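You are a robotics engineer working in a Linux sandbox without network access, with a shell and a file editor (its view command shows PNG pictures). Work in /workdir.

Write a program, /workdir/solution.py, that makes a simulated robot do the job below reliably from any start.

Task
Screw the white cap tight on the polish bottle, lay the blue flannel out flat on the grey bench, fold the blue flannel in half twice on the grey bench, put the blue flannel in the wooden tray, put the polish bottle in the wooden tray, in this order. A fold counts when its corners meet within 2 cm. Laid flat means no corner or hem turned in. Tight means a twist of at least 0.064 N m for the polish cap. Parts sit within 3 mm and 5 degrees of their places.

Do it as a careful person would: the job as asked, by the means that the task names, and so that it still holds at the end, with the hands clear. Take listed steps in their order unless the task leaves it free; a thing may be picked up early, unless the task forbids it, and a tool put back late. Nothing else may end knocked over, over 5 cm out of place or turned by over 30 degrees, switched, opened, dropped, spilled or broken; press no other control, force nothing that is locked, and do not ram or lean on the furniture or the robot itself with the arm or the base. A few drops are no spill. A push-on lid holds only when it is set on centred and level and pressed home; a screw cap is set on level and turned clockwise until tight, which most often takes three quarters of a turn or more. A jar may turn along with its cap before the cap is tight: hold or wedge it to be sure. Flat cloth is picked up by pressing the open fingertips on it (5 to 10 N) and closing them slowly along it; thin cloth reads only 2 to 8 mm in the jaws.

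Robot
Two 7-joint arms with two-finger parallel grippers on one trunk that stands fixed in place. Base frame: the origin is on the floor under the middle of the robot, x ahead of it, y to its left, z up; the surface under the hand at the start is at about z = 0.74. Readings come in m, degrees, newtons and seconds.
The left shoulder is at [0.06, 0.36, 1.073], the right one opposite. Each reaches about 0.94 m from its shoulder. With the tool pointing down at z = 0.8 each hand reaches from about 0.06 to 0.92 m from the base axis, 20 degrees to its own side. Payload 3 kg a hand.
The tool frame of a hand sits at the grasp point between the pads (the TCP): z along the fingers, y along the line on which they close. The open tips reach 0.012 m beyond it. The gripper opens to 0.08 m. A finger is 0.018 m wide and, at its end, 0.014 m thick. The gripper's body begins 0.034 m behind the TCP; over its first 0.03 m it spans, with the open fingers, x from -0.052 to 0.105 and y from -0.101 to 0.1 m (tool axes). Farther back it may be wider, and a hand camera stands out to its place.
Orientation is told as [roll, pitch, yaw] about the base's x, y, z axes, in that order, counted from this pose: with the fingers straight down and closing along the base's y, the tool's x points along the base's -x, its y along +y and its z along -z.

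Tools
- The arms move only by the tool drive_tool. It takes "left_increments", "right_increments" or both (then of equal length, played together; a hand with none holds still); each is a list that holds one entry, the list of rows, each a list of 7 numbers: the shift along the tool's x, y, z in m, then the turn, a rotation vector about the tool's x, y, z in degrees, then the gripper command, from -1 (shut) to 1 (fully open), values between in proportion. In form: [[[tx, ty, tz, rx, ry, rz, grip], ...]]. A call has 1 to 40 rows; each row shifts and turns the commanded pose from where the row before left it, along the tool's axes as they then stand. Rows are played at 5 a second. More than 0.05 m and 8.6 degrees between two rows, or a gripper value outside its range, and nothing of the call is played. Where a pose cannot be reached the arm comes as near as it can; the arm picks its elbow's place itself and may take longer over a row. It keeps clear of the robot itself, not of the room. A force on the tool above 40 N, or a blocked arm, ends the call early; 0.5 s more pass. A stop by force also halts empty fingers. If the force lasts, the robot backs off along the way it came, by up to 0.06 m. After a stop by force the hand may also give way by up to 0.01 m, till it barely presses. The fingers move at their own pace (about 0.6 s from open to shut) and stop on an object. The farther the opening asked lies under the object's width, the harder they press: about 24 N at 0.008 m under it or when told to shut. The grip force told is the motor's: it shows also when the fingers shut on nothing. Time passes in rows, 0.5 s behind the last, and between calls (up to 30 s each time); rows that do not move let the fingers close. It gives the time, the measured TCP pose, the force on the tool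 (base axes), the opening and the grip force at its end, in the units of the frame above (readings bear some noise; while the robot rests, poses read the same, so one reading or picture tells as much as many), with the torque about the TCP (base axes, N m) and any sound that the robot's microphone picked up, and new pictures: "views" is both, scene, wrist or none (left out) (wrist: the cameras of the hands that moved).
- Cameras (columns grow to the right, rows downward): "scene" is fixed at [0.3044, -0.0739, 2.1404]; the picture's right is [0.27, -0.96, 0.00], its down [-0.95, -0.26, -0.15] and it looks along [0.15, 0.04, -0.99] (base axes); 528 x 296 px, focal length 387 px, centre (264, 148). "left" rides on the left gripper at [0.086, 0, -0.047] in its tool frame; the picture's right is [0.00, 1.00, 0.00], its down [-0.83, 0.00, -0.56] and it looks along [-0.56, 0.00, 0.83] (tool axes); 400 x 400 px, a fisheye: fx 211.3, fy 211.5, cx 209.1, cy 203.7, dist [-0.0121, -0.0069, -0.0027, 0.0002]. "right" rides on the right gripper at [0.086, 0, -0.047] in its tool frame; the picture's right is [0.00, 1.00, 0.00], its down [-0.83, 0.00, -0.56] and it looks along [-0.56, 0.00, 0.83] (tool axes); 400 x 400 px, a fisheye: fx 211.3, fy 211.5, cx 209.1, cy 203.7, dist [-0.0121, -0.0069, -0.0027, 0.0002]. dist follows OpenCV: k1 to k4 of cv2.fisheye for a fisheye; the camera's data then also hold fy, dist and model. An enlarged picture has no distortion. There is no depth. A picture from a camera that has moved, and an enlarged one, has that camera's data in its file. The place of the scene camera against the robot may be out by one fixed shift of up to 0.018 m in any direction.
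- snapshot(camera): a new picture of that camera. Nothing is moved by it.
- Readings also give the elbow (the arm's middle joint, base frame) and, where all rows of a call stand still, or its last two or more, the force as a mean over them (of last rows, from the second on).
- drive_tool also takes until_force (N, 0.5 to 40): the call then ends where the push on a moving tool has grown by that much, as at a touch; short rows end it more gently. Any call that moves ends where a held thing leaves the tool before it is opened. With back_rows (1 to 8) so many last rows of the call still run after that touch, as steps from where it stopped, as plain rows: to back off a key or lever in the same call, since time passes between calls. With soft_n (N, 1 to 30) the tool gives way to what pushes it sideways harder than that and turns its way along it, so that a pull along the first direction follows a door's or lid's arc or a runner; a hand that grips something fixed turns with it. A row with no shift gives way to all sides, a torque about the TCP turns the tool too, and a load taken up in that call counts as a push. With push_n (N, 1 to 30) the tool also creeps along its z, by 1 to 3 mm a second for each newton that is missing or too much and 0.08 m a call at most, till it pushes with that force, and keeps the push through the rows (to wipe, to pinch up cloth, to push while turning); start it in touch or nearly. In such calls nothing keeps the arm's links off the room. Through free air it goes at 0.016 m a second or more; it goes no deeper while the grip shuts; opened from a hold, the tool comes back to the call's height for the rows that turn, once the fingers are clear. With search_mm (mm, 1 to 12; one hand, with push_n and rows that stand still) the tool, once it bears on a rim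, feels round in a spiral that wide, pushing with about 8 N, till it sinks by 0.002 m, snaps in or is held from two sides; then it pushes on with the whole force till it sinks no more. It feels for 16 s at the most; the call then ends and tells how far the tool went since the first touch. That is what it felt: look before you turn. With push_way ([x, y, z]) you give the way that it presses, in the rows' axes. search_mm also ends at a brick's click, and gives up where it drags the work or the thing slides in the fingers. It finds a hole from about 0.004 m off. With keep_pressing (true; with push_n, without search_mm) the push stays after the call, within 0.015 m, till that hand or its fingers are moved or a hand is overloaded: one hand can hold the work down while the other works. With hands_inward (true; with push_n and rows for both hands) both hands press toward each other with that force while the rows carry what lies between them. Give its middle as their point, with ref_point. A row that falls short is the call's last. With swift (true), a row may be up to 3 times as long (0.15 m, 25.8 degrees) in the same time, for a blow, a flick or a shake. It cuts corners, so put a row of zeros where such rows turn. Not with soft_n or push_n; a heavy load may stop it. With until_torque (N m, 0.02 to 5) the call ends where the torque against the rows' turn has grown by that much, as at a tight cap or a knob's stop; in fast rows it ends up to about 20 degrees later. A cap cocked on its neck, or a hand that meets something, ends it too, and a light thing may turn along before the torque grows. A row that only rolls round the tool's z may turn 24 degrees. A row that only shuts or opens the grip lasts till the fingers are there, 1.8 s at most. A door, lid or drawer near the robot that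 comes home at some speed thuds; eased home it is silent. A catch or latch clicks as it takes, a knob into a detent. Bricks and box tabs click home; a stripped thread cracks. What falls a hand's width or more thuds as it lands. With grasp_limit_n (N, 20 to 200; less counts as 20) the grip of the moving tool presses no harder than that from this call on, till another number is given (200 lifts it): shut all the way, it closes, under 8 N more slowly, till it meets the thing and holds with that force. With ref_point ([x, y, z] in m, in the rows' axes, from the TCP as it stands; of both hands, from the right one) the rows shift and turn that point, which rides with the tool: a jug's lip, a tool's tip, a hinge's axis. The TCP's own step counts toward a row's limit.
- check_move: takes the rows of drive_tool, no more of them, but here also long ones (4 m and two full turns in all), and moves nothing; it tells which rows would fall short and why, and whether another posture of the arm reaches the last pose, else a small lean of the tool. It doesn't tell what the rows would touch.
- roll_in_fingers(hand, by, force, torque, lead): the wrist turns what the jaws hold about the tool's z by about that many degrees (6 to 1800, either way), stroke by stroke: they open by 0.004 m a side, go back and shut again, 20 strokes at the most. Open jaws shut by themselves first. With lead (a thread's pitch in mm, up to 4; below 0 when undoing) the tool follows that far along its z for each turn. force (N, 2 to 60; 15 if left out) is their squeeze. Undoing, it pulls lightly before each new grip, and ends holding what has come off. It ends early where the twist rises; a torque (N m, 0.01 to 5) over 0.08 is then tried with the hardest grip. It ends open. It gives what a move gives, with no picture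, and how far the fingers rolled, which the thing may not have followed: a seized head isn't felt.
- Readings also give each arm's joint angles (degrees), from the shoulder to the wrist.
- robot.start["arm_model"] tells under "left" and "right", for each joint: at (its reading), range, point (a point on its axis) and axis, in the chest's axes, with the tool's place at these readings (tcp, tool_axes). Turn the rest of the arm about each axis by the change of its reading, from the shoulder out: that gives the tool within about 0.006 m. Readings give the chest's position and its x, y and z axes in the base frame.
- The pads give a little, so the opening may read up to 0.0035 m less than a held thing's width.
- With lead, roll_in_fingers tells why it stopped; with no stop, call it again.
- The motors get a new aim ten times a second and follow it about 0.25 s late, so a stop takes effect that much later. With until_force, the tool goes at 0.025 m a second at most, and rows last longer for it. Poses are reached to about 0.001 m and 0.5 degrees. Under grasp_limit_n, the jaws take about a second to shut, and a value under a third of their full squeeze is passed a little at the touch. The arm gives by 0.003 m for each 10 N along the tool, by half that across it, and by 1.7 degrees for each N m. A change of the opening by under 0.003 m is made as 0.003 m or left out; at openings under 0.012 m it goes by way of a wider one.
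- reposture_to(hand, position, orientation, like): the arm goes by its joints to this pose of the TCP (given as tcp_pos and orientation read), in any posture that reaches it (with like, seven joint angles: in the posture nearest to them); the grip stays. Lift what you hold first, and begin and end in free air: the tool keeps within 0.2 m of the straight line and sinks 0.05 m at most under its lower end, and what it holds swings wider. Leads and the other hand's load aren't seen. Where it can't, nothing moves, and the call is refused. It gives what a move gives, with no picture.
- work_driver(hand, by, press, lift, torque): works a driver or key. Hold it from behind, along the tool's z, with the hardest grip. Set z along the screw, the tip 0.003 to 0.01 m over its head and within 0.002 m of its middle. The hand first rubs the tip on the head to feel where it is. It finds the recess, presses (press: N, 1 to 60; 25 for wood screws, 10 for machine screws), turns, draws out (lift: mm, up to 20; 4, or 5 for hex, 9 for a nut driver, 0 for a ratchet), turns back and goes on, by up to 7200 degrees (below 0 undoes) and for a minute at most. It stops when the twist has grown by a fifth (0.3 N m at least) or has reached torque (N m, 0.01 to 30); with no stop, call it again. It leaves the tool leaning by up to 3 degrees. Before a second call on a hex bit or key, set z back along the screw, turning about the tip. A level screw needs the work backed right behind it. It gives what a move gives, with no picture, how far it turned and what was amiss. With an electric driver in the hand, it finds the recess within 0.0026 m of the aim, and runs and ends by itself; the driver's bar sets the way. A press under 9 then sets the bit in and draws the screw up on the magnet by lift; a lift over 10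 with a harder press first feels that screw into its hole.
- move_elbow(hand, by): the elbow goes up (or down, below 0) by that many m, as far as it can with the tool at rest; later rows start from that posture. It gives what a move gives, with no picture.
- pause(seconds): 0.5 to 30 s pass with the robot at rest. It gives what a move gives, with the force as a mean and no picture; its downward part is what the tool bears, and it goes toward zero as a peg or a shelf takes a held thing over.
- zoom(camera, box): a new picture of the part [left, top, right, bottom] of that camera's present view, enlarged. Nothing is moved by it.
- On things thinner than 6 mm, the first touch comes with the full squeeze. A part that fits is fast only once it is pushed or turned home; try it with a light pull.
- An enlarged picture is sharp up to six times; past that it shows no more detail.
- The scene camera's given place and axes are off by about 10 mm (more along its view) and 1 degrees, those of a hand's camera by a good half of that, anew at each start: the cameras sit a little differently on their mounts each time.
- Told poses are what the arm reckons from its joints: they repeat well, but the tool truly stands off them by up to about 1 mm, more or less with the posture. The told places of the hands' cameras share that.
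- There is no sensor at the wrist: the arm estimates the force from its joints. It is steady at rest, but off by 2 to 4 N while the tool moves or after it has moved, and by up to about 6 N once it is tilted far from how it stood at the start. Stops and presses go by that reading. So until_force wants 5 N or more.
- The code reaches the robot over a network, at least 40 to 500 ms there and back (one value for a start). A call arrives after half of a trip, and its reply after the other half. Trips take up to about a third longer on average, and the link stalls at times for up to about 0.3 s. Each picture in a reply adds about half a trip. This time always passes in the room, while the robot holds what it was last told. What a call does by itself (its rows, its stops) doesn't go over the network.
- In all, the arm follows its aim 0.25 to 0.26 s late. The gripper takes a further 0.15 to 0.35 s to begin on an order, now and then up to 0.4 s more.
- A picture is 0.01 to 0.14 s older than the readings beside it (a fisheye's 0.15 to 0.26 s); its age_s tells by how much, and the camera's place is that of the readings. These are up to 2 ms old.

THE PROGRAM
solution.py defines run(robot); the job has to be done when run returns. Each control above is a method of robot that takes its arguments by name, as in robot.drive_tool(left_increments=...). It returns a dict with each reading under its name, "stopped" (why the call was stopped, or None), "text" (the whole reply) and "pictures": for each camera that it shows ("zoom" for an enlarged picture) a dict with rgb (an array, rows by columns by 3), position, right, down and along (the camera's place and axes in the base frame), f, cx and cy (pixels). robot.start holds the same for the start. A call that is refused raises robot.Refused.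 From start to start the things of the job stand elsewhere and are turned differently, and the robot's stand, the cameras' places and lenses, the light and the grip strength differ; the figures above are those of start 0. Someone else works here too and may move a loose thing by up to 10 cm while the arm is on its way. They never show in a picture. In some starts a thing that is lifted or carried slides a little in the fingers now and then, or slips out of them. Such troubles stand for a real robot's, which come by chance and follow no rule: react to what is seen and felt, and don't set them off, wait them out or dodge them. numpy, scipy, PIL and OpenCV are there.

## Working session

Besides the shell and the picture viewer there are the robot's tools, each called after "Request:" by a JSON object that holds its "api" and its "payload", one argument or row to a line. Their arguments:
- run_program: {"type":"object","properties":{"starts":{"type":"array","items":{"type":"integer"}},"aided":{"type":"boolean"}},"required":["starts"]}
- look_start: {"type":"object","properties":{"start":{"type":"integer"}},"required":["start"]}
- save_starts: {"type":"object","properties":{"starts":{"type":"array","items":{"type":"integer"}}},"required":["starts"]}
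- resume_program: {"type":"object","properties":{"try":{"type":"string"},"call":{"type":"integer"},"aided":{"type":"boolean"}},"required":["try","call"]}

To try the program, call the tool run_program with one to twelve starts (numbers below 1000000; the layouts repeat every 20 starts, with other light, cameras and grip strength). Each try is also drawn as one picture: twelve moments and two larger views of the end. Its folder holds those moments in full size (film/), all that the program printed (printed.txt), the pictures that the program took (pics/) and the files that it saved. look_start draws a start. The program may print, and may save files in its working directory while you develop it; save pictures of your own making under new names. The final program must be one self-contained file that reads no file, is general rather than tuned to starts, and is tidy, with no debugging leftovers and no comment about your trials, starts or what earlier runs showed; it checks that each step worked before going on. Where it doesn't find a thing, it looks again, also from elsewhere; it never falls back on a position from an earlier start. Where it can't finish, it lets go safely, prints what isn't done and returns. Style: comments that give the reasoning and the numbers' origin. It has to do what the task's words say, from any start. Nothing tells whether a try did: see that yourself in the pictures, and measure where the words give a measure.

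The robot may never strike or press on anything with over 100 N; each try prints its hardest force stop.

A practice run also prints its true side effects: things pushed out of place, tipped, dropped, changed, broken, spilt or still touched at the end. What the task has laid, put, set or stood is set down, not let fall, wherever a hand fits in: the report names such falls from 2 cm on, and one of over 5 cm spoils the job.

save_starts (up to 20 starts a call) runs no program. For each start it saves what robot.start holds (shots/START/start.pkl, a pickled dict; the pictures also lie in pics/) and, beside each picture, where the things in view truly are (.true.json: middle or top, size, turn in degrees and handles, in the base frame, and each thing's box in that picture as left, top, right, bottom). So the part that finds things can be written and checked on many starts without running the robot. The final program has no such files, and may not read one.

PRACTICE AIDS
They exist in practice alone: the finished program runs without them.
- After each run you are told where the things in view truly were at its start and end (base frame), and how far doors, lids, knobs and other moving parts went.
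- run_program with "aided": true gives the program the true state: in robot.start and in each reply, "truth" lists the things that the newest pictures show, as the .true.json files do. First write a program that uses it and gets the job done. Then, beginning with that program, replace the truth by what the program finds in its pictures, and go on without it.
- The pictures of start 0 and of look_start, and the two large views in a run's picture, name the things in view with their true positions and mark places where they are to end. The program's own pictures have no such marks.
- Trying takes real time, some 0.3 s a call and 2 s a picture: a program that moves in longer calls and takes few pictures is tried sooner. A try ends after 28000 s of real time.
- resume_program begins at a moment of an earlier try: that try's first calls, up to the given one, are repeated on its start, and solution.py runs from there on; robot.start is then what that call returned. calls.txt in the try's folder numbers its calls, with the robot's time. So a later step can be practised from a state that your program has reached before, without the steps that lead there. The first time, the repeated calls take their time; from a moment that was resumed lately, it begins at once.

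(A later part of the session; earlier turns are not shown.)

```bash
cd /workdir; cut -c1-260 runs/095_start1044/log.txt | sed -n 1,140p
```

```text
1 calibrate:679 t2+2.2(5) l[0.44, 0.22, 0.97][0, 0, 0] w79.9 F[1, 0, 0] q[17, -16, 4, 152, 2, 44, 19] r[0.44, -0.32, 0.97][0, 0, 0] w79.9 F[0, -1, 0] q[3, -20, 3, 156, 2, 44, 5]  
2 calibrate:679 t4+1.7(4) l[0.4, 0.15, 0.95][0, 0, 10] w79.9 F[0, 0, 1] q[20, -14, 12, 154, 5, 40, 38] r[0.4, -0.25, 0.949][0, 0, -10] w79.9 F[0, -1, -1] q[7, -22, 12, 162, 7, 40, 23]  
3 calibrate:679 t6+2.3(5) l[0.42, 0.17, 0.95][0, 0, -25] w79.9 F[0, 0, 0] q[22, -13, 6, 153, 2, 40, 1] r[0.42, -0.269, 0.95][0, 0, 25] w79.9 F[-1, -1, 0] q[11, -19, 4, 159, 2, 40, -12]  
4 calibrate:679 t8+2.3(4) l[0.6, 0.25, 0.961][0, 0, -35] w79.9 F[1, 1, 2] q[14, 9, -3, 125, 0, 46, -24] r[0.6, -0.35, 0.961][0, 0, 35] w79.9 F[0, 1, 0] q[5, 7, -4, 128, 1, 45, -35]  
5 calibrate:679 t11+2.3(4) l[0.561, 0.15, 0.97][0, 0, -5] w79.9 F[1, 0, 1] q[22, 6, 0, 126, 0, 47, 18] r[0.56, -0.25, 0.97][0, 0, 5] w79.9 F[0, 0, 0] q[12, 2, 0, 133, 0, 46, 8]  
6 calibrate:679 t13+2.1(4) l[0.44, 0.15, 1.1][0, 0, 0] w79.9 F[1, 0, 1] q[25, -21, 4, 136, 2, 65, 27] r[0.441, -0.25, 1.1][0, 0, 0] w79.9 F[0, 0, -1] q[13, -28, 2, 142, 1, 66, 15]  
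7 park:231 t16+3.5(3) l[0.359, 0.62, 1.0][0, 0, 0] w79.9 F[1, 0, 0] q[1, -28, -42, 151, -23, 52, -24]  
8 survey:714 t19+2.8(3) r[0.631, -0.016, 1.114][0, 0, 0] w79.9 F[-1, -1, 0] q[21, 21, 12, 85, -5, 75, 34]  
cal {'left': [-0.2, -3.2, -1.0, -2.1, -0.3, 3.0], 'right': [-8.1, -3.5, 7.8, -3.6, 0.4, 4.3]} {'left': array([-0.04390097,  0.00316429], dtype=float32), 'right': array([-0.02157879, -0.00764036], dtype=float32)} site 0.30999999999999994 -0.16158319404242502 [0
9 park:231 t24+4.9(5) r[0.38, -0.68, 1.002][0, 0, 0] w79.9 F[0, 0, 0] q[-14, -13, -31, 142, -9, 49, -38]  
10 survey:714 t29+4.8(6) l[0.366, -0.104, 0.927][0, 0, -91] w79.9 F[1, 0, 1] q[56, 13, 1, 125, 0, 42, -34]  
# lie [23.0, 23.0] True None {'name': 'polish cap', 'centre': [0.367, -0.018, 0.748], 'size': [0.025, 0.025, 0.017], 'yaw': -88.0, 'tilt': 0, 'foot_top_z': [0.74, 0.757]}
11 survey:714 t31+2.5(3) l[0.419, -0.163, 0.93][0, 0, -56] w79.9 F[0, 0, 0] q[61, 24, -6, 107, 3, 49, -2]  
12 carry:1690 t33+1.5(1) l[0.371, -0.094, 0.878][0, 0, -55] w69.8 F[0, 0, 1] q[61, 17, -6, 127, 3, 35, -1]  
13 carry:1691 t36+3.0(3) l[0.371, -0.094, 0.819][0, 0, -55] w69.8 F[0, 0, 2] q[62, 25, -6, 127, 5, 28, -3]  
14 carry:1692 t37+1.4(2) l[0.371, -0.094, 0.819][0, 0, -55] w38.5 F[0, 0, 2] q[62, 25, -6, 127, 5, 28, -3]  
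# trouble the jaws do not hold what they should
T trouble cap [0.367, -0.018, 0.748] 0 bot [0.37, -0.093, 0.792] 0 rel 215.0
15 let_go:1655 t38+1.0(1) l[0.371, -0.094, 0.819][0, 0, -55] w38.5 F[0, -1, 2] q[62, 25, -6, 127, 5, 28, -3] stopped in row 1 (left hand): the force on the tool changed by as much as was asked; the commanded pose now li 
16 release:1489 t39+1.0(1) l[0.371, -0.094, 0.819][0, 0, -55] w38.5 F[0, -1, 2] q[62, 25, -6, 127, 5, 28, -3]  
17 release:1490 t40+1.0(1) l[0.371, -0.094, 0.82][0, 0, -55] w58.7 F[0, -1, 0] q[62, 25, -6, 127, 5, 29, -3]  
18 let_go:1658 t41+1.1(1) l[0.371, -0.093, 0.9][0, 0, -55] w58.7 F[1, 0, 1] q[62, 15, -6, 127, 2, 38, -1]  
19 survey:714 t44+2.8(4) l[0.398, -0.095, 1.04][0, 0, 0] w58.7 F[1, 0, 1] q[64, 5, -11, 117, 1, 58, 52]  
20 survey:714 t47+3.1(4) l[0.419, -0.164, 0.93][0, 0, -56] w58.7 F[0, 0, 0] q[61, 24, -6, 107, 3, 49, -2]  
21 carry:1690 t49+1.6(1) l[0.372, -0.093, 0.878][0, 0, -55] w69.5 F[0, 0, 1] q[60, 17, -5, 128, 3, 35, -2]  
22 carry:1691 t52+2.9(2) l[0.372, -0.094, 0.818][0, 0, -55] w69.5 F[0, -1, 1] q[60, 25, -4, 126, 3, 29, -2]  
23 carry:1692 t53+1.4(1) l[0.372, -0.094, 0.819][0, 0, -55] w38.9 F[1, -1, 1] q[60, 25, -4, 126, 3, 29, -2]  
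24 carry:1695 t55+1.6(3) l[0.384, -0.104, 0.85][0, 0, -55] w0.0 F[1, -1, 0] q[61, 23, -6, 124, 4, 34, -3] stopped in row 6 (left hand): the held thing left the tool; the commanded pose is now the measured one 
# trouble stopped in row 6 (left hand): the held thing left the tool; the commanded pose is now the measured one
T trouble cap [0.367, -0.018, 0.748] 0 bot [0.369, -0.092, 0.792] 0 rel 215.0
25 let_go:1658 t56+1.0(1) l[0.384, -0.104, 0.9][0, 0, -55] w0.0 F[1, 0, 0] q[61, 17, -6, 124, 2, 40, -2]  
26 survey:714 t59+2.8(3) l[0.398, -0.094, 1.04][0, 0, 0] w0.0 F[1, 0, 0] q[64, 5, -10, 117, 1, 58, 52]  
27 survey:714 t62+3.1(3) l[0.42, -0.162, 0.929][0, 0, -55] w0.0 F[1, -1, 0] q[60, 24, -5, 108, 3, 48, -2]  
28 carry:1690 t63+1.6(1) l[0.371, -0.092, 0.879][0, 0, -55] w69.8 F[0, 0, 0] q[60, 17, -4, 127, 2, 36, -1]  
29 carry:1691 t66+3.0(2) l[0.371, -0.091, 0.819][0, 0, -55] w69.8 F[1, -1, 1] q[59, 25, -3, 127, 3, 28, -2]  
30 carry:1692 t68+1.7(2) l[0.371, -0.092, 0.819][0, 0, -55] w38.9 F[1, 0, 1] q[59, 25, -3, 127, 3, 28, -2]  
31 carry:1695 t69+1.3(2) l[0.379, -0.099, 0.861][0, 0, -55] w10.1 F[1, -1, 1] q[59, 20, -4, 126, 2, 34, -1] stopped in row 4 (left hand): the held thing left the tool; the commanded pose is now the measured one 
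# trouble stopped in row 4 (left hand): the held thing left the tool; the commanded pose is now the measured one
T trouble cap [0.367, -0.018, 0.748] 0 bot [0.371, -0.092, 0.792] 0 rel 215.0
32 let_go:1655 t70+1.2(2) l[0.379, -0.099, 0.856][0, 0, -55] w0.0 F[1, 0, 0] q[59, 21, -3, 125, 2, 34, -1] stopped in row 1 (left hand): the force on the tool changed by as much as was asked; the commanded pose now li 
33 release:1489 t72+1.0(1) l[0.379, -0.099, 0.856][0, 0, -55] w0.0 F[0, 0, 0] q[59, 21, -3, 125, 2, 34, -1]  
34 release:1490 t73+1.3(2) l[0.379, -0.099, 0.856][0, 0, -55] w20.2 F[0, 0, 0] q[59, 21, -3, 125, 2, 34, -1]  
35 let_go:1658 t74+0.8(1) l[0.379, -0.1, 0.899][0, 0, -55] w20.2 F[0, 0, 0] q[58, 16, -3, 125, 2, 39, -1]  
36 survey:714 t76+2.8(3) l[0.397, -0.092, 1.04][0, 0, 0] w20.2 F[1, -1, 0] q[61, 4, -8, 118, 1, 58, 53]  
37 survey:714 t80+3.1(3) l[0.422, -0.162, 0.93][0, 0, -55] w20.2 F[0, 0, 0] q[58, 24, -2, 107, 2, 49, -1]  
38 carry:1690 t81+1.5(1) l[0.372, -0.091, 0.879][0, 0, -55] w69.8 F[1, 0, 0] q[58, 17, -2, 128, 1, 35, 0]  
39 carry:1691 t84+3.0(3) l[0.373, -0.093, 0.818][0, 0, -55] w69.8 F[1, 0, 0] q[56, 25, -1, 127, 1, 28, -1]  
40 carry:1692 t86+2.0(2) l[0.373, -0.093, 0.818][0, 0, -55] w38.9 F[1, 0, 0] q[56, 25, -1, 127, 1, 28, -1]  
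41 carry:1695 t88+1.8(3) l[0.383, -0.104, 0.839][0, 0, -55] w38.9 F[0, 1, -1] q[56, 24, -1, 124, 0, 32, 0]  
42 carry:1697 t90+2.5(3) l[0.383, -0.104, 0.819][0, 0, -55] w38.9 F[2, 1, 0] q[58, 27, -3, 124, 2, 30, -1] stopped in row 9 (left hand): the force on the tool changed by as much as was asked; the commanded pose now li 
43 release:1489 t91+1.0(1) l[0.383, -0.104, 0.819][0, 0, -55] w38.9 F[2, 1, 0] q[58, 27, -3, 124, 2, 30, -1]  
44 release:1490 t92+1.2(2) l[0.383, -0.104, 0.818][0, 0, -55] w69.8 F[0, 1, 0] q[58, 27, -2, 123, 2, 30, -1]  
T moved cap [0.367, -0.018, 0.748] 0 bot [0.382, -0.103, 0.792] 0 rel 214.0
45 survey:714 t95+2.2(3) l[0.433, -0.174, 0.93][0, 0, -55] w69.8 F[0, -1, -1] q[57, 27, -2, 103, 1, 51, 0]  
46 survey:714 t97+2.4(3) l[0.381, -0.106, 0.93][0, 0, -81] w69.8 F[1, 0, 1] q[53, 14, 2, 123, -1, 43, -25]  
# lie [22.6, 24.0] True None {'name': 'polish cap', 'centre': [0.367, -0.018, 0.748], 'size': [0.025, 0.025, 0.017], 'yaw': -88.0, 'tilt': 0, 'foot_top_z': [0.74, 0.757]}
47 survey:714 t99+2.3(3) l[0.434, -0.174, 0.93][0, 0, -55] w69.8 F[0, 0, 0] q[56, 27, -1, 103, 0, 50, 0]  
48 survey:714 t102+2.3(3) l[0.381, -0.104, 0.93][0, 0, -81] w69.8 F[2, 1, 1] q[52, 13, 4, 124, -1, 43, -25]  
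# lie [22.0, 23.0] True None {'name': 'polish cap', 'centre': [0.367, -0.018, 0.748], 'size': [0.025, 0.025, 0.017], 'yaw': -88.0, 'tilt': 0, 'foot_top_z': [0.74, 0.757]}
49 survey:714 t104+2.3(3) l[0.433, -0.174, 0.93][0, 0, -55] w69.8 F[0, -1, -2] q[57, 27, -2, 103, 1, 51, -1]  
50 survey:714 t106+2.4(3) l[0.382, -0.106, 0.93][0, 0, -81] w69.8 F[1, 0, 1] q[53, 14, 2, 123, -1, 43, -25]  
# lie [22.6, 23.3] True None {'name': 'polish cap', 'centre': [0.367, -0.018, 0.748], 'size': [0.025, 0.025, 0.017], 'yaw': -88.0, 'tilt': 0, 'foot_top_z': [0.74, 0.757]}
51 survey:714 t109+2.2(3) l[0.434, -0.174, 0.93][0, 0, -55] w69.8 F[0, 0, 0] q[56, 27, -1, 103, 1, 50, -1]  
52 survey:714 t111+2.4(3) l[0.381, -0.106, 0.93][0, 0, -81] w69.8 F[2, 0, 0] q[52, 14, 3, 123, -1, 43, -24]  
# lie [23.0, 23.0] True None {'name': 'polish cap', 'centre': [0.367, -0.018, 0.748], 'size': [0.025, 0.025, 0.017], 'yaw': -88.0, 'tilt': 0, 'foot_top_z': [0.74, 0.757]}
53 survey:714 t113+2.2(3) l[0.433, -0.173, 0.93][0, 0, -55] w69.8 F[2, 0, 0] q[57, 27, -2, 103, 1, 50, -1]  
54 survey:714 t116+2.4(3) l[0.381, -0.106, 0.929][0, 0, -81] w69.8 F[-1, 0, 0] q[53, 14, 2, 123, 0, 43, -25]  
# lie [22.6, 23.3] True None {'name': 'polish cap', 'centre': [0.367, -0.018, 0.748], 'size': [0.025, 0.025, 0.017], 'yaw': -88.0, 'tilt': 0, 'foot_top_z': [0.74, 0.757]}
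55 survey:714 t118+2.2(3) l[0.433, -0.173, 0.93][0, 0, -55] w69.8 F[0, 0, -1] q[56, 26, -1, 103, 1, 50, 0]  
56 survey:714 t120+2.4(3) l[0.38, -0.106, 0.93][0, 0, -81] w69.8 F[0, -1, 0] q[52, 14, 3, 123, -2, 43, -24]  
# lie [23.0, 23.0] True None {'name': 'polish cap', 'centre': [0.367, -0.018, 0.748], 'size': [0.025, 0.025, 0.017], 'yaw': -88.0, 'tilt': 0, 'foot_top_z': [0.74, 0.757]}
57 survey:714 t122+2.3(3) l[0.433, -0.174, 0.93][0, 0, -55] w69.8 F[1, 0, 0] q[55, 27, 0, 103, 0, 50, 0]  
58 survey:714 t125+2.3(3) l[0.381, -0.104, 0.93][0, 0, -81] w69.8 F[3, 0, 1] q[51, 14, 4, 124, -2, 43, -24]  
# lie [23.0, 23.0] True None {'name': 'polish cap', 'centre': [0.367, -0.018, 0.748], 'size': [0.025, 0.025, 0.017], 'yaw': -88.0, 'tilt': 0, 'foot_top_z': [0.74, 0.757]}
59 survey:714 t127+2.3(3) l[0.434, -0.175, 0.93][0, 0, -55] w69.8 F[0, 0, 0] q[56, 27, -1, 103, 1, 50, -1]  
# trouble the cap does not stand upright
T trouble cap [0.367, -0.018, 0.748] 0 bot [0.382, -0.103, 0.792] 0 rel 214.0
60 survey:714 t130+3.0(4) l[0.41, -0.103, 1.04][0, 0, 0] w69.8 F[1, -2, 0] q[61, 7, -8, 114, 1, 59, 52]  
61 survey:714 t134+3.7(4) l[0.381, -0.105, 0.93][0, 0, -81] w69.8 F[0, -1, 1] q[58, 14, -2, 123, 1, 43, -26]  
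# lie [23.0, 23.0] True None {'name': 'polish cap', 'centre': [0.367, -0.018, 0.748], 'size': [0.025, 0.025, 0.017], 'yaw': -88.0, 'tilt': 0, 'foot_top_z': [0.74, 0.757]}
62 survey:714 t136+2.2(3) l[0.434, -0.173, 0.93][0, 0, -55] w69.8 F[0, 0, 1] q[60, 26, -5, 103, 3, 50, -2]  
63 survey:714 t138+2.4(3) l[0.381, -0.104, 0.93][0, 0, -81] w69.8 F[1, 0, 0] q[56, 14, -1, 124, 0, 43, -26]  
# lie [22.6, 23.3] True None {'name': 'polish cap', 'centre': [0.367, -0.018, 0.748], 'size': [0.025, 0.025, 0.017], 'yaw': -88.0, 'tilt': 0, 'foot_top_z': [0.74, 0.757]}
64 survey:714 t141+2.3(3) l[0.434, -0.174, 0.93][0, 0, -55] w69.8 F[1, 0, 1] q[58, 27, -4, 103, 2, 51, -1]  
65 survey:714 t143+2.4(3) l[0.381, -0.106, 0.929][0, 0, -81] w69.8 F[0, 0, 1] q[55, 14, 0, 123, 0, 43, -26]  
# lie [22.6, 23.3] True None {'name': 'polish cap', 'centre': [0.367, -0.018, 0.748], 'size': [0.025, 0.025, 0.017], 'yaw': -88.0, 'tilt': 0, 'foot_top_z': [0.74, 0.757]}
66 survey:714 t145+2.2(3) l[0.434, -0.174, 0.93][0, 0, -55] w69.8 F[1, 0, 0] q[60, 27, -5, 103, 3, 50, -2]  
67 survey:714 t148+2.5(3) l[0.381, -0.105, 0.93][0, 0, -81] w69.8 F[0, 0, 0] q[56, 14, -1, 123, 0, 43, -26]  
# lie [23.0, 23.0] True None {'name': 'polish cap', 'centre': [0.367, -0.018, 0.748], 'size': [0.025, 0.025, 0.017], 'yaw': -88.0, 'tilt': 0, 'foot_top_z': [0.74, 0.757]}
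68 survey:714 t150+2.2(3) l[0.434, -0.173, 0.929][0, 0, -55] w69.8 F[-1, -1, 1] q[58, 27, -4, 103, 2, 50, -2]  
69 survey:714 t152+2.4(3) l[0.38, -0.105, 0.931][0, 0, -81] w69.8 F[0, -1, 0] q[55, 13, 0, 123, 0, 43, -25]  
# lie [23.0, 23.0] True None {'name': 'polish cap', 'centre': [0.367, -0.018, 0.748], 'size': [0.025, 0.025, 0.017], 'yaw': -88.0, 'tilt': 0, 'foot_top_z': [0.74, 0.757]}
70 survey:714 t155+2.3(3) l[0.434, -0.174, 0.93][0, 0, -55] w69.8 F[0, 0, 0] q[59, 27, -5, 103, 3, 51, -2]  
71 survey:714 t157+2.3(3) l[0.381, -0.105, 0.93][0, 0, -81] w69.8 F[1, 0, 2] q[56, 14, -1, 123, 0, 43, -26]  
# lie [22.6, 23.3] True None {'name': 'polish cap', 'centre': [0.367, -0.018, 0.748], 'size': [0.025, 0.025, 0.017], 'yaw': -88.0, 'tilt': 0, 'foot_top_z': [0.74, 0.757]}
72 survey:714 t159+2.3(3) l[0.434, -0.174, 0.93][0, 0, -55] w69.8 F[1, 0, 1] q[58, 27, -4, 103, 2, 50, -1]  
73 survey:714 t162+2.4(3) l[0.381, -0.105, 0.93][0, 0, -81] w69.8 F[1, 1, 1] q[55, 14, 1, 123, 0, 43, -25]  
# lie [23.0, 23.0] True None {'name': 'polish cap', 'centre': [0.367, -0.018, 0.748], 'size': [0.025, 0.025, 0.017], 'yaw': -88.0, 'tilt': 0, 'foot_top_z': [0.74, 0.757]}
74 survey:714 t164+2.2(3) l[0.434, -0.174, 0.93][0, 0, -55] w69.8 F[0, 0, 1] q[59, 27, -5, 103, 3, 50, -2]  
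75 survey:714 t166+2.4(3) l[0.382, -0.106, 0.93][0, 0, -81] w69.8 F[-1, 0, 1] q[56, 14, 0, 123, 0, 44, -26]  
# lie [22.6, 23.3] True None {'name': 'polish cap', 'centre': [0.367, -0.018, 0.748], 'size': [0.025, 0.025, 0.017], 'yaw': -88.0, 'tilt': 0, 'foot_top_z': [0.74, 0.757]}
76 take_cap:1575 t168+1.3(1) l[0.382, -0.106, 0.93][0, 0, -81] w45.7 F[-1, 0, 1] q[56, 14, 0, 123, 0, 44, -26]  
77 home_in:1463 t169+1.4(1) l[0.367, -0.02, 0.88][0, 0, -81] w45.7 F[0, -1, 2] q[52, 9, -1, 140, 1, 31, -31]  
78 home_in:1465 t173+4.3(4) l[0.368, -0.02, 0.802][0, 0, -81] w45.7 F[1, 0, 2] q[52, 21, -1, 139, 0, 21, -30]  
79 grip_cap:1529 t174+0.9(1) l[0.367, -0.018, 0.78][0, 0, -81] w45.7 F[1, -1, 0] q[53, 24, -2, 138, 3, 17, -32]  
80 grip_cap:1530 t176+1.8(2) l[0.368, -0.02, 0.755][0, 0, -81] w45.7 F[1, 1, 0] q[54, 28, -2, 137, 2, 15, -32]  
81 grip_cap:1531 t177+1.2(1) l[0.368, -0.02, 0.755][0, 0, -81] w24.1 F[0, 1, 0] q[54, 28, -2, 137, 2, 15, -32]  
82 take_cap:1581 t179+1.6(2) l[0.367, -0.019, 0.89][0, 0, -81] w24.1 F[1, 1, 0] q[53, 8, -2, 140, 1, 33, -30]  
83 home_in:1463 t180+1.2(2) l[0.384, -0.104, 0.891][0, 0, -85] w0.0 F[0, 0, 1] q[54, 18, 0, 124, 0, 38, -30] stopped in row 3 (left hand): the held thing left the tool; the commanded pose is now the measured one heard: thud
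# trouble stopped in row 3 (left hand): the held thing left the tool; the commanded pose is now the measured one
T trouble cap [0.381, -0.051, 0.748] 0 bot [0.382, -0.103, 0.792] 0 rel 186.0
84 survey:714 t184+3.6(4) l[0.41, -0.104, 1.041][0, 0, 0] w0.0 F[0, 0, 0] q[59, 7, -7, 114, 1, 59, 52]  
85 survey:714 t187+3.7(4) l[0.382, -0.104, 0.93][0, 0, -81] w0.0 F[1, -1, 1] q[56, 14, -1, 123, 0, 43, -26]  
86 survey:714 t189+1.6(2) l[0.396, -0.137, 0.93][0, 0, -81] w0.0 F[0, 0, 0] q[56, 19, -1, 116, 0, 45, -25]  
# lie [22.0, 23.0] True None {'name': 'polish cap', 'centre': [0.381, -0.051, 0.748], 'size': [0.025, 0.025, 0.017], 'yaw': -116.0, 'tilt': 0, 'foot_top_z': [0.74, 0.757]}
87 survey:714 t191+2.3(3) l[0.432, -0.174, 0.93][0, 0, -55] w0.0 F[1, 0, -1] q[59, 26, -4, 104, 2, 50, -1]  
88 carry:1690 t193+1.6(2) l[0.384, -0.103, 0.879][0, 0, -55] w70.6 F[0, -1, 1] q[58, 19, -3, 124, 2, 37, -2]  
89 carry:1691 t196+3.0(3) l[0.384, -0.104, 0.819][0, 0, -55] w70.6 F[1, 0, 1] q[59, 27, -4, 123, 4, 30, -2]  
90 carry:1692 t198+1.7(3) l[0.384, -0.104, 0.819][0, 0, -55] w38.5 F[1, 0, 1] q[60, 27, -4, 123, 4, 30, -2]  
# trouble the jaws do not hold what they should
T trouble cap [0.381, -0.051, 0.748] 0 bot [0.383, -0.102, 0.792] 0 rel 186.0
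91 let_go:1655 t198+1.0(2) l[0.384, -0.104, 0.819][0, 0, -55] w38.5 F[2, -1, 2] q[59, 27, -4, 123, 4, 30, -2] stopped in row 1 (left hand): the force on the tool changed by as much as was asked; the commanded pose now li 
92 release:1489 t200+1.0(2) l[0.384, -0.104, 0.819][0, 0, -55] w38.5 F[2, -1, 2] q[59, 27, -4, 123, 4, 30, -2]  
93 release:1490 t201+1.2(2) l[0.384, -0.104, 0.819][0, 0, -55] w58.7 F[2, -1, 1] q[59, 27, -4, 123, 4, 30, -2]  
94 let_go:1658 t202+1.0(1) l[0.384, -0.104, 0.9][0, 0, -55] w58.7 F[1, 0, 0] q[60, 17, -4, 124, 2, 40, -1]  
95 survey:714 t204+2.8(4) l[0.41, -0.104, 1.041][0, 0, 0] w58.7 F[2, 0, 0] q[62, 8, -10, 114, 1, 59, 52]  
96 survey:714 t208+3.2(4) l[0.435, -0.172, 0.93][0, 0, -55] w58.7 F[0, -1, 0] q[58, 27, -4, 103, 2, 51, -2]  
97 carry:1690 t209+1.5(2) l[0.385, -0.103, 0.878][0, 0, -55] w69.5 F[1, 0, 1] q[58, 19, -3, 124, 1, 37, -1]  
98 carry:1691 t212+3.0(3) l[0.385, -0.103, 0.819][0, 0, -55] w69.5 F[1, -1, 0] q[58, 27, -2, 124, 2, 30, -1]  
99 carry:1692 t214+1.9(2) l[0.385, -0.103, 0.819][0, 0, -55] w38.5 F[0, -1, 1] q[58, 27, -2, 124, 2, 30, -1]  
# trouble the jaws do not hold what they should
T trouble cap [0.381, -0.051, 0.748] 0 bot [0.383, -0.102, 0.792] 0 rel 186.0
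100 let_go:1655 t215+1.0(2) l[0.385, -0.103, 0.819][0, 0, -55] w38.5 F[0, 0, 1] q[58, 27, -2, 124, 2, 30, -1] stopped in row 1 (left hand): the force on the tool changed by as much as was asked; the commanded pose now li 
101 release:1489 t216+1.0(1) l[0.385, -0.103, 0.819][0, 0, -55] w38.5 F[0, 0, 0] q[58, 27, -2, 124, 2, 30, -1]  
102 release:1490 t217+1.2(1) l[0.385, -0.103, 0.819][0, 0, -55] w58.7 F[0, -1, 0] q[58, 27, -2, 124, 2, 30, -1]  
103 let_go:1658 t218+1.0(1) l[0.385, -0.104, 0.9][0, 0, -55] w58.7 F[2, 0, -1] q[57, 17, -2, 124, 1, 39, 0]  
104 survey:714 t221+2.8(4) l[0.412, -0.102, 1.04][0, 0, 0] w58.7 F[2, 0, 0] q[60, 8, -7, 114, 2, 59, 52]  
105 survey:714 t224+3.1(4) l[0.435, -0.172, 0.929][0, 0, -55] w58.7 F[1, 1, 1] q[57, 26, -2, 103, 1, 50, 0]  
106 carry:1690 t226+1.6(1) l[0.385, -0.102, 0.878][0, 0, -55] w69.5 F[1, 0, 2] q[56, 19, -1, 124, 1, 36, -1]  
107 carry:1691 t229+2.9(3) l[0.385, -0.103, 0.819][0, 0, -55] w69.5 F[1, -1, 2] q[56, 27, -1, 123, 1, 30, 0]  
```

```bash
cd /workdir; cut -c1-200 runs/095_start1044/log.txt | sed -n 140,260p | grep -v "^# lie"; grep -h "carry:" runs/0[789]*/log.txt | grep -E "carry:[0-9]+ " | grep -oE "0\.8[12][0-9]\]\[[^]]*\] w(3[0-9]|4[0-9])\.[0-9]" | sed 's/.* //' | sort | uniq -c
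```

```text
107 carry:1691 t229+2.9(3) l[0.385, -0.103, 0.819][0, 0, -55] w69.5 F[1, -1, 2] q[56, 27, -1, 123, 1, 30, 0]  
108 carry:1692 t230+1.7(2) l[0.385, -0.103, 0.82][0, 0, -55] w38.5 F[0, -1, 1] q[56, 27, -1, 124, 1, 30, 0]  
# trouble the jaws do not hold what they should
T trouble cap [0.381, -0.051, 0.748] 0 bot [0.384, -0.102, 0.792] 0 rel 186.0
109 let_go:1655 t231+1.0(2) l[0.385, -0.103, 0.82][0, 0, -55] w38.5 F[0, -1, 1] q[56, 27, -1, 123, 0, 30, 0] stopped in row 1 (left hand): the force on the tool changed by as much as was asked; the co
110 release:1489 t232+1.1(1) l[0.385, -0.103, 0.82][0, 0, -55] w38.5 F[0, -1, 0] q[56, 27, -1, 123, 1, 30, 0]  
111 release:1490 t234+1.2(1) l[0.385, -0.103, 0.82][0, 0, -55] w58.7 F[0, -1, 0] q[56, 27, -1, 123, 1, 30, 0]  
112 let_go:1658 t235+1.0(2) l[0.384, -0.103, 0.9][0, 0, -55] w58.7 F[0, 0, -1] q[55, 17, 0, 124, 0, 40, 0]  
113 survey:714 t238+2.8(4) l[0.411, -0.103, 1.041][0, 0, 0] w58.7 F[1, 0, 0] q[58, 7, -5, 114, 0, 59, 52]  
114 survey:714 t241+3.1(4) l[0.435, -0.172, 0.93][0, 0, -55] w58.7 F[0, 0, -1] q[54, 26, 0, 103, 0, 50, 0]  
115 carry:1690 t242+1.5(1) l[0.385, -0.103, 0.878][0, 0, -55] w69.5 F[1, 0, 2] q[54, 19, 0, 124, -1, 37, 1]  
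116 carry:1691 t245+3.0(3) l[0.386, -0.102, 0.819][0, 0, -55] w69.5 F[1, 0, 2] q[54, 27, 1, 124, -1, 30, 0]  
117 carry:1692 t247+1.9(2) l[0.385, -0.102, 0.819][0, 0, -55] w38.9 F[0, 0, 2] q[54, 27, 1, 124, -1, 30, 0]  
118 carry:1695 t250+3.4(5) l[0.38, 0.061, 0.838][0, 0, -55] w38.9 F[1, 0, 0] q[44, 9, -1, 149, 1, 22, -12]  
119 carry:1697 t253+2.5(3) l[0.38, 0.06, 0.819][0, 0, -55] w38.9 F[0, 0, 0] q[44, 13, -1, 149, 1, 19, -12] stopped in row 9 (left hand): the force on the tool changed by as much as was asked; the comm
120 release:1489 t254+1.0(1) l[0.379, 0.06, 0.819][0, 0, -55] w38.9 F[0, 0, 0] q[44, 13, -1, 149, 1, 19, -12]  
121 release:1490 t255+1.2(1) l[0.379, 0.06, 0.819][0, 0, -55] w69.8 F[0, 0, 0] q[44, 13, -1, 149, 1, 19, -12]  
T moved cap [0.381, -0.051, 0.748] 0 bot [0.378, 0.061, 0.792] 0 rel 186.0
122 park:231 t259+3.9(4) l[0.361, 0.62, 0.998][0, 0, -55] w69.8 F[2, -1, 1] q[6, -29, -48, 150, -26, 53, -76]  
123 survey:714 t264+5.2(6) r[0.433, 0.13, 0.929][0, 0, 53] w79.9 F[0, -1, -1] q[34, 22, 20, 112, -10, 47, 7]  
124 survey:714 t266+2.2(3) r[0.421, 0.025, 0.93][0, 0, 64] w79.9 F[-1, -2, -1] q[25, 9, 22, 131, -6, 41, -13]  
125 take_cap:1575 t268+1.3(1) r[0.421, 0.025, 0.93][0, 0, 64] w46.1 F[-1, -2, -1] q[25, 9, 22, 131, -6, 41, -13]  
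126 home_in:1463 t269+1.4(1) r[0.38, -0.053, 0.88][0, 0, 63] w46.1 F[1, -2, -2] q[23, 3, 21, 149, -2, 28, -18]  
127 home_in:1465 t274+4.4(5) r[0.38, -0.052, 0.802][0, 0, 64] w46.1 F[-1, 1, -1] q[26, 17, 15, 147, -14, 18, -10]  
128 grip_cap:1529 t275+1.1(1) r[0.381, -0.052, 0.78][0, 0, 64] w46.1 F[0, 0, 0] q[29, 21, 12, 146, -17, 14, -7]  
129 grip_cap:1530 t276+1.8(2) r[0.382, -0.052, 0.755][0, 0, 64] w46.1 F[0, -1, 1] q[31, 25, 9, 144, -20, 11, -6]  
130 grip_cap:1531 t278+1.7(2) r[0.382, -0.052, 0.755][0, 0, 64] w24.5 F[0, -1, 1] q[31, 25, 9, 144, -20, 11, -6]  
131 take_cap:1581 t280+1.6(3) r[0.383, -0.053, 0.89][0, 0, 64] w24.5 F[0, -1, -1] q[21, 2, 22, 148, -1, 31, -20]  
132 home_in:1463 t282+2.2(4) r[0.377, 0.06, 0.891][0, 0, 73] w24.5 F[-1, 0, -1] q[27, 14, 25, 132, -10, 36, -13]  
133 home_in:1465 t284+2.2(4) r[0.377, 0.061, 0.891][0, 0, 73] w24.5 F[-1, 0, -1] q[27, 14, 25, 132, -10, 36, -13]  
134 set_cap:1604 t286+1.7(3) r[0.379, 0.06, 0.863][0, 0, 73] w24.5 F[-1, -1, 0] q[28, 18, 24, 132, -13, 32, -11]  
135 set_cap:1605 t288+2.6(4) r[0.379, 0.06, 0.85][0, 0, 73] w24.5 F[0, 0, 0] q[29, 20, 23, 132, -14, 31, -10] stopped in row 10 (right hand): the force on the tool changed by as much as was asked; the
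T set cap [0.379, 0.061, 0.844] 0 bot [0.379, 0.061, 0.792] 0 rel 195.0
136 turn_cap:1632 t291+2.8(6) r[0.38, 0.062, 0.85][0, 0, -42] w24.5 F[-1, -1, 11] q[50, 18, 3, 132, -2, 30, 97]  
T turned cap [0.381, 0.061, 0.843] 1 bot [0.38, 0.061, 0.792] 1 rel 81.0
137 release:1489 t292+1.0(2) r[0.38, 0.061, 0.85][0, 0, -42] w24.5 F[0, 0, 5] q[50, 18, 2, 132, -2, 30, 97]  
138 release:1490 t294+1.7(2) r[0.38, 0.061, 0.85][0, 0, -42] w40.3 F[0, -1, -1] q[50, 18, 2, 132, -2, 30, 97]  
139 turn_cap:1627 t295+0.7(1) r[0.38, 0.061, 0.846][0, 0, -42] w40.3 F[0, -1, -2] q[50, 19, 3, 132, -2, 30, 96]  
140 turn_cap:1628 t298+3.7(4) r[0.38, 0.06, 0.846][0, 0, -112] w40.3 F[0, -2, -2] q[-2, 32, 53, 129, -42, 39, -167]  
141 turn_cap:1629 t300+1.4(2) r[0.38, 0.062, 0.847][0, 0, -113] w24.1 F[-1, 0, -1] q[-2, 31, 53, 129, -42, 39, -166]  
142 turn_cap:1632 t304+4.8(10) r[0.38, 0.064, 0.845][0, 0, -42] w23.8 F[-2, 2, 7] q[51, 19, 2, 131, -2, 30, 97]  
T turned cap [0.381, 0.064, 0.841] 1 bot [0.38, 0.064, 0.792] 1 rel 157.0
143 release:1489 t306+1.0(2) r[0.381, 0.063, 0.845][0, 0, -42] w23.8 F[-1, 2, 5] q[51, 19, 2, 132, -1, 29, 96]  
144 release:1490 t307+1.6(2) r[0.381, 0.063, 0.845][0, 0, -42] w40.0 F[0, 0, -1] q[51, 19, 2, 132, -2, 29, 96]  
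145 turn_cap:1627 t308+0.8(1) r[0.38, 0.062, 0.845][0, 0, -43] w40.0 F[0, 0, -1] q[51, 19, 2, 131, -1, 30, 96]  
146 turn_cap:1628 t312+3.6(4) r[0.38, 0.062, 0.845][0, 0, -112] w40.0 F[1, 1, 0] q[-1, 32, 52, 129, -42, 39, -167]  
147 turn_cap:1629 t313+1.4(2) r[0.38, 0.063, 0.847][0, 0, -113] w24.1 F[0, 0, 0] q[-2, 32, 52, 129, -42, 38, -166]  
148 turn_cap:1632 t318+4.7(9) r[0.381, 0.065, 0.846][0, 0, -23] w24.1 F[-1, -2, 11] q[48, 19, 5, 131, -3, 30, 78]  
T turned cap [0.381, 0.066, 0.84] 0 bot [0.381, 0.066, 0.792] 0 rel 24.0
149 release:1489 t319+1.0(2) r[0.381, 0.065, 0.846][0, 0, -23] w24.1 F[0, 0, 6] q[48, 19, 5, 131, -3, 30, 78]  
150 release:1490 t320+1.6(2) r[0.381, 0.065, 0.846][0, 0, -23] w40.0 F[0, -1, -1] q[48, 19, 5, 131, -3, 30, 78]  
151 turn_cap:1627 t321+0.9(1) r[0.38, 0.064, 0.846][0, 0, -23] w40.0 F[0, -1, -1] q[48, 19, 5, 131, -4, 30, 78]  
152 turn_cap:1628 t324+3.4(3) r[0.38, 0.065, 0.846][0, 0, -112] w40.0 F[0, 0, -1] q[-1, 32, 52, 128, -42, 39, -166]  
153 turn_cap:1629 t326+1.4(2) r[0.381, 0.065, 0.848][0, 0, -113] w24.1 F[1, 0, -1] q[-1, 32, 52, 128, -41, 39, -166]  
154 turn_cap:1632 t329+3.4(5) r[0.384, 0.067, 0.847][0, 0, 97] w24.1 F[1, 1, 18] q[26, 22, 26, 130, -17, 31, -33]  
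T turned cap [0.383, 0.067, 0.84] 0 bot [0.383, 0.067, 0.792] 0 rel 15.0
155 release:1489 t330+1.0(2) r[0.383, 0.066, 0.847][0, 0, 97] w24.1 F[2, 0, 8] q[26, 21, 26, 130, -17, 31, -32]  
156 release:1490 t332+2.1(2) r[0.382, 0.065, 0.847][0, 0, 97] w40.0 F[0, -1, -1] q[26, 21, 26, 130, -17, 31, -32]  
157 turn_cap:1627 t333+0.8(1) r[0.383, 0.066, 0.845][1, 0, 97] w40.0 F[0, -2, -1] q[26, 22, 26, 130, -17, 32, -32]  
158 turn_cap:1628 t335+2.2(2) r[0.382, 0.067, 0.844][0, 0, -112] w40.0 F[0, -1, -2] q[0, 32, 52, 128, -42, 39, -167]  
159 turn_cap:1629 t337+1.4(2) r[0.384, 0.067, 0.848][0, 0, -113] w23.8 F[-1, -1, 0] q[-1, 32, 52, 128, -41, 39, -167]  
160 turn_cap:1632 t340+3.4(6) r[0.386, 0.07, 0.848][0, 0, -157] w23.8 F[0, 0, 24] q[7, 28, 44, 128, -34, 36, -126]  
T turned cap [0.382, 0.069, 0.84] 0 bot [0.382, 0.069, 0.792] 0 rel 15.0
161 release:1489 t341+1.0(2) r[0.386, 0.069, 0.848][0, 0, -158] w23.8 F[0, 1, 8] q[6, 28, 44, 128, -34, 35, -126]  
162 release:1490 t343+1.7(2) r[0.386, 0.069, 0.848][0, 0, -158] w40.0 F[-2, -1, -1] q[6, 28, 44, 128, -34, 36, -126]  
163 survey:714 t348+5.0(5) r[0.436, 0.137, 0.925][0, 0, 53] w40.0 F[0, -1, -1] q[32, 24, 22, 110, -12, 48, 8]  
# trouble the bottle is not where it was
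T trouble cap [0.383, 0.068, 0.84] 0 bot [0.383, 0.068, 0.792] 0 rel 15.0
164 survey:714 t351+3.0(4) r[0.411, 0.071, 1.04][0, 0, 0] w40.0 F[0, -1, -2] q[32, 3, 19, 119, -1, 58, 52]  
165 survey:714 t354+3.1(4) r[0.433, 0.137, 0.93][0, 0, 53] w40.0 F[0, -1, -1] q[32, 24, 22, 110, -12, 48, 8]  
# trouble the bottle is not where it was
T trouble cap [0.383, 0.068, 0.84] 0 bot [0.383, 0.068, 0.792] 0 rel 15.0
166 survey:714 t357+3.1(4) r[0.407, 0.068, 1.04][0, 0, 0] w40.0 F[0, 0, -2] q[32, 2, 19, 121, -1, 57, 51]  
167 survey:714 t360+3.1(4) r[0.432, 0.136, 0.93][0, 0, 53] w40.0 F[0, -1, -1] q[32, 24, 22, 110, -12, 48, 8]  
# trouble the bottle is not where it was
T trouble cap [0.383, 0.068, 0.84] 0 bot [0.383, 0.068, 0.792] 0 rel 15.0
168 survey:714 t363+3.1(4) r[0.408, 0.068, 1.04][0, 0, 0] w40.0 F[-1, -2, -1] q[32, 3, 19, 120, -1, 57, 51]  
169 survey:714 t366+3.1(4) r[0.432, 0.137, 0.93][0, 0, 53] w40.0 F[-1, -1, -1] q[32, 24, 22, 110, -12, 49, 8]  
# trouble the bottle is not where it was
T trouble cap [0.383, 0.068, 0.84] 0 bot [0.383, 0.068, 0.792] 0 rel 15.0
170 survey:714 t370+3.2(4) r[0.407, 0.068, 1.04][0, 0, 0] w40.0 F[-1, -1, -2] q[32, 2, 19, 120, -1, 57, 52]  
171 survey:714 t373+3.0(4) r[0.432, 0.138, 0.93][0, 0, 53] w40.0 F[0, -1, 0] q[32, 24, 22, 110, -12, 48, 8]  
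# trouble the bottle is not where it was
T trouble cap [0.383, 0.068, 0.84] 0 bot [0.383, 0.068, 0.792] 0 rel 15.0
172 survey:714 t376+3.1(4) r[0.407, 0.068, 1.041][0, 0, 0] w40.0 F[0, -1, 0] q[32, 2, 19, 120, -1, 57, 51]  
173 survey:714 t379+3.1(4) r[0.432, 0.136, 0.929][0, 1, 53] w40.0 F[0, 0, -2] q[32, 24, 22, 110, -12, 49, 8]  
# trouble the bottle is not where it was
T trouble cap [0.383, 0.068, 0.84] 0 bot [0.383, 0.068, 0.792] 0 rel 15.0
174 survey:714 t382+3.1(4) r[0.406, 0.068, 1.04][0, 0, 0] w40.0 F[0, -1, -1] q[32, 2, 19, 121, 0, 57, 51]  
175 survey:714 t385+3.1(4) r[0.433, 0.136, 0.93][0, 0, 53] w40.0 F[-1, -1, -1] q[32, 23, 22, 111, -12, 48, 8]  
# trouble the bottle is not where it was
T trouble cap [0.383, 0.068, 0.84] 0 bot [0.383, 0.068, 0.792] 0 rel 15.0
176 survey:714 t388+3.0(4) r[0.408, 0.068, 1.041][0, 0, 0] w40.0 F[-2, -3, -1] q[32, 3, 19, 120, -1, 58, 52]  
177 survey:714 t391+3.1(4) r[0.433, 0.138, 0.93][0, 0, 53] w40.0 F[0, -1, 0] q[32, 24, 22, 110, -12, 48, 7]  
# trouble the bottle is not where it was
T trouble cap [0.383, 0.068, 0.84] 0 bot [0.383, 0.068, 0.792] 0 rel 15.0
FAILED the cap is not screwed on
178 run:1759 t392+1.3(1) l[0.361, 0.621, 0.998][0, 0, -55] w79.6 F[0, 0, 0] q[6, -29, -47, 151, -26, 53, -76]  
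179 run:1759 t394+1.3(1) r[0.433, 0.138, 0.95][0, 0, 53] w79.9 F[-1, -1, 0] q[32, 22, 23, 110, -11, 51, 7]  
Not done: screw the cap on; lay the flannel flat; fold the flannel twice; put the flannel in the tray; put the bottle in the tray
      3 w38.5
      2 w38.6
      8 w38.9
      2 w39.0
      2 w39.1
      1 w39.2
      2 w39.4
      2 w39.6
      1 w39.7
      5 w40.0
      4 w40.1
      5 w40.3
      7 w40.5
      7 w40.6
      6 w40.7
      4 w40.8
     17 w40.9
     14 w41.0
      4 w41.1
      4 w41.2
     10 w41.3
      1 w41.4
      2 w41.5
      4 w41.6
```

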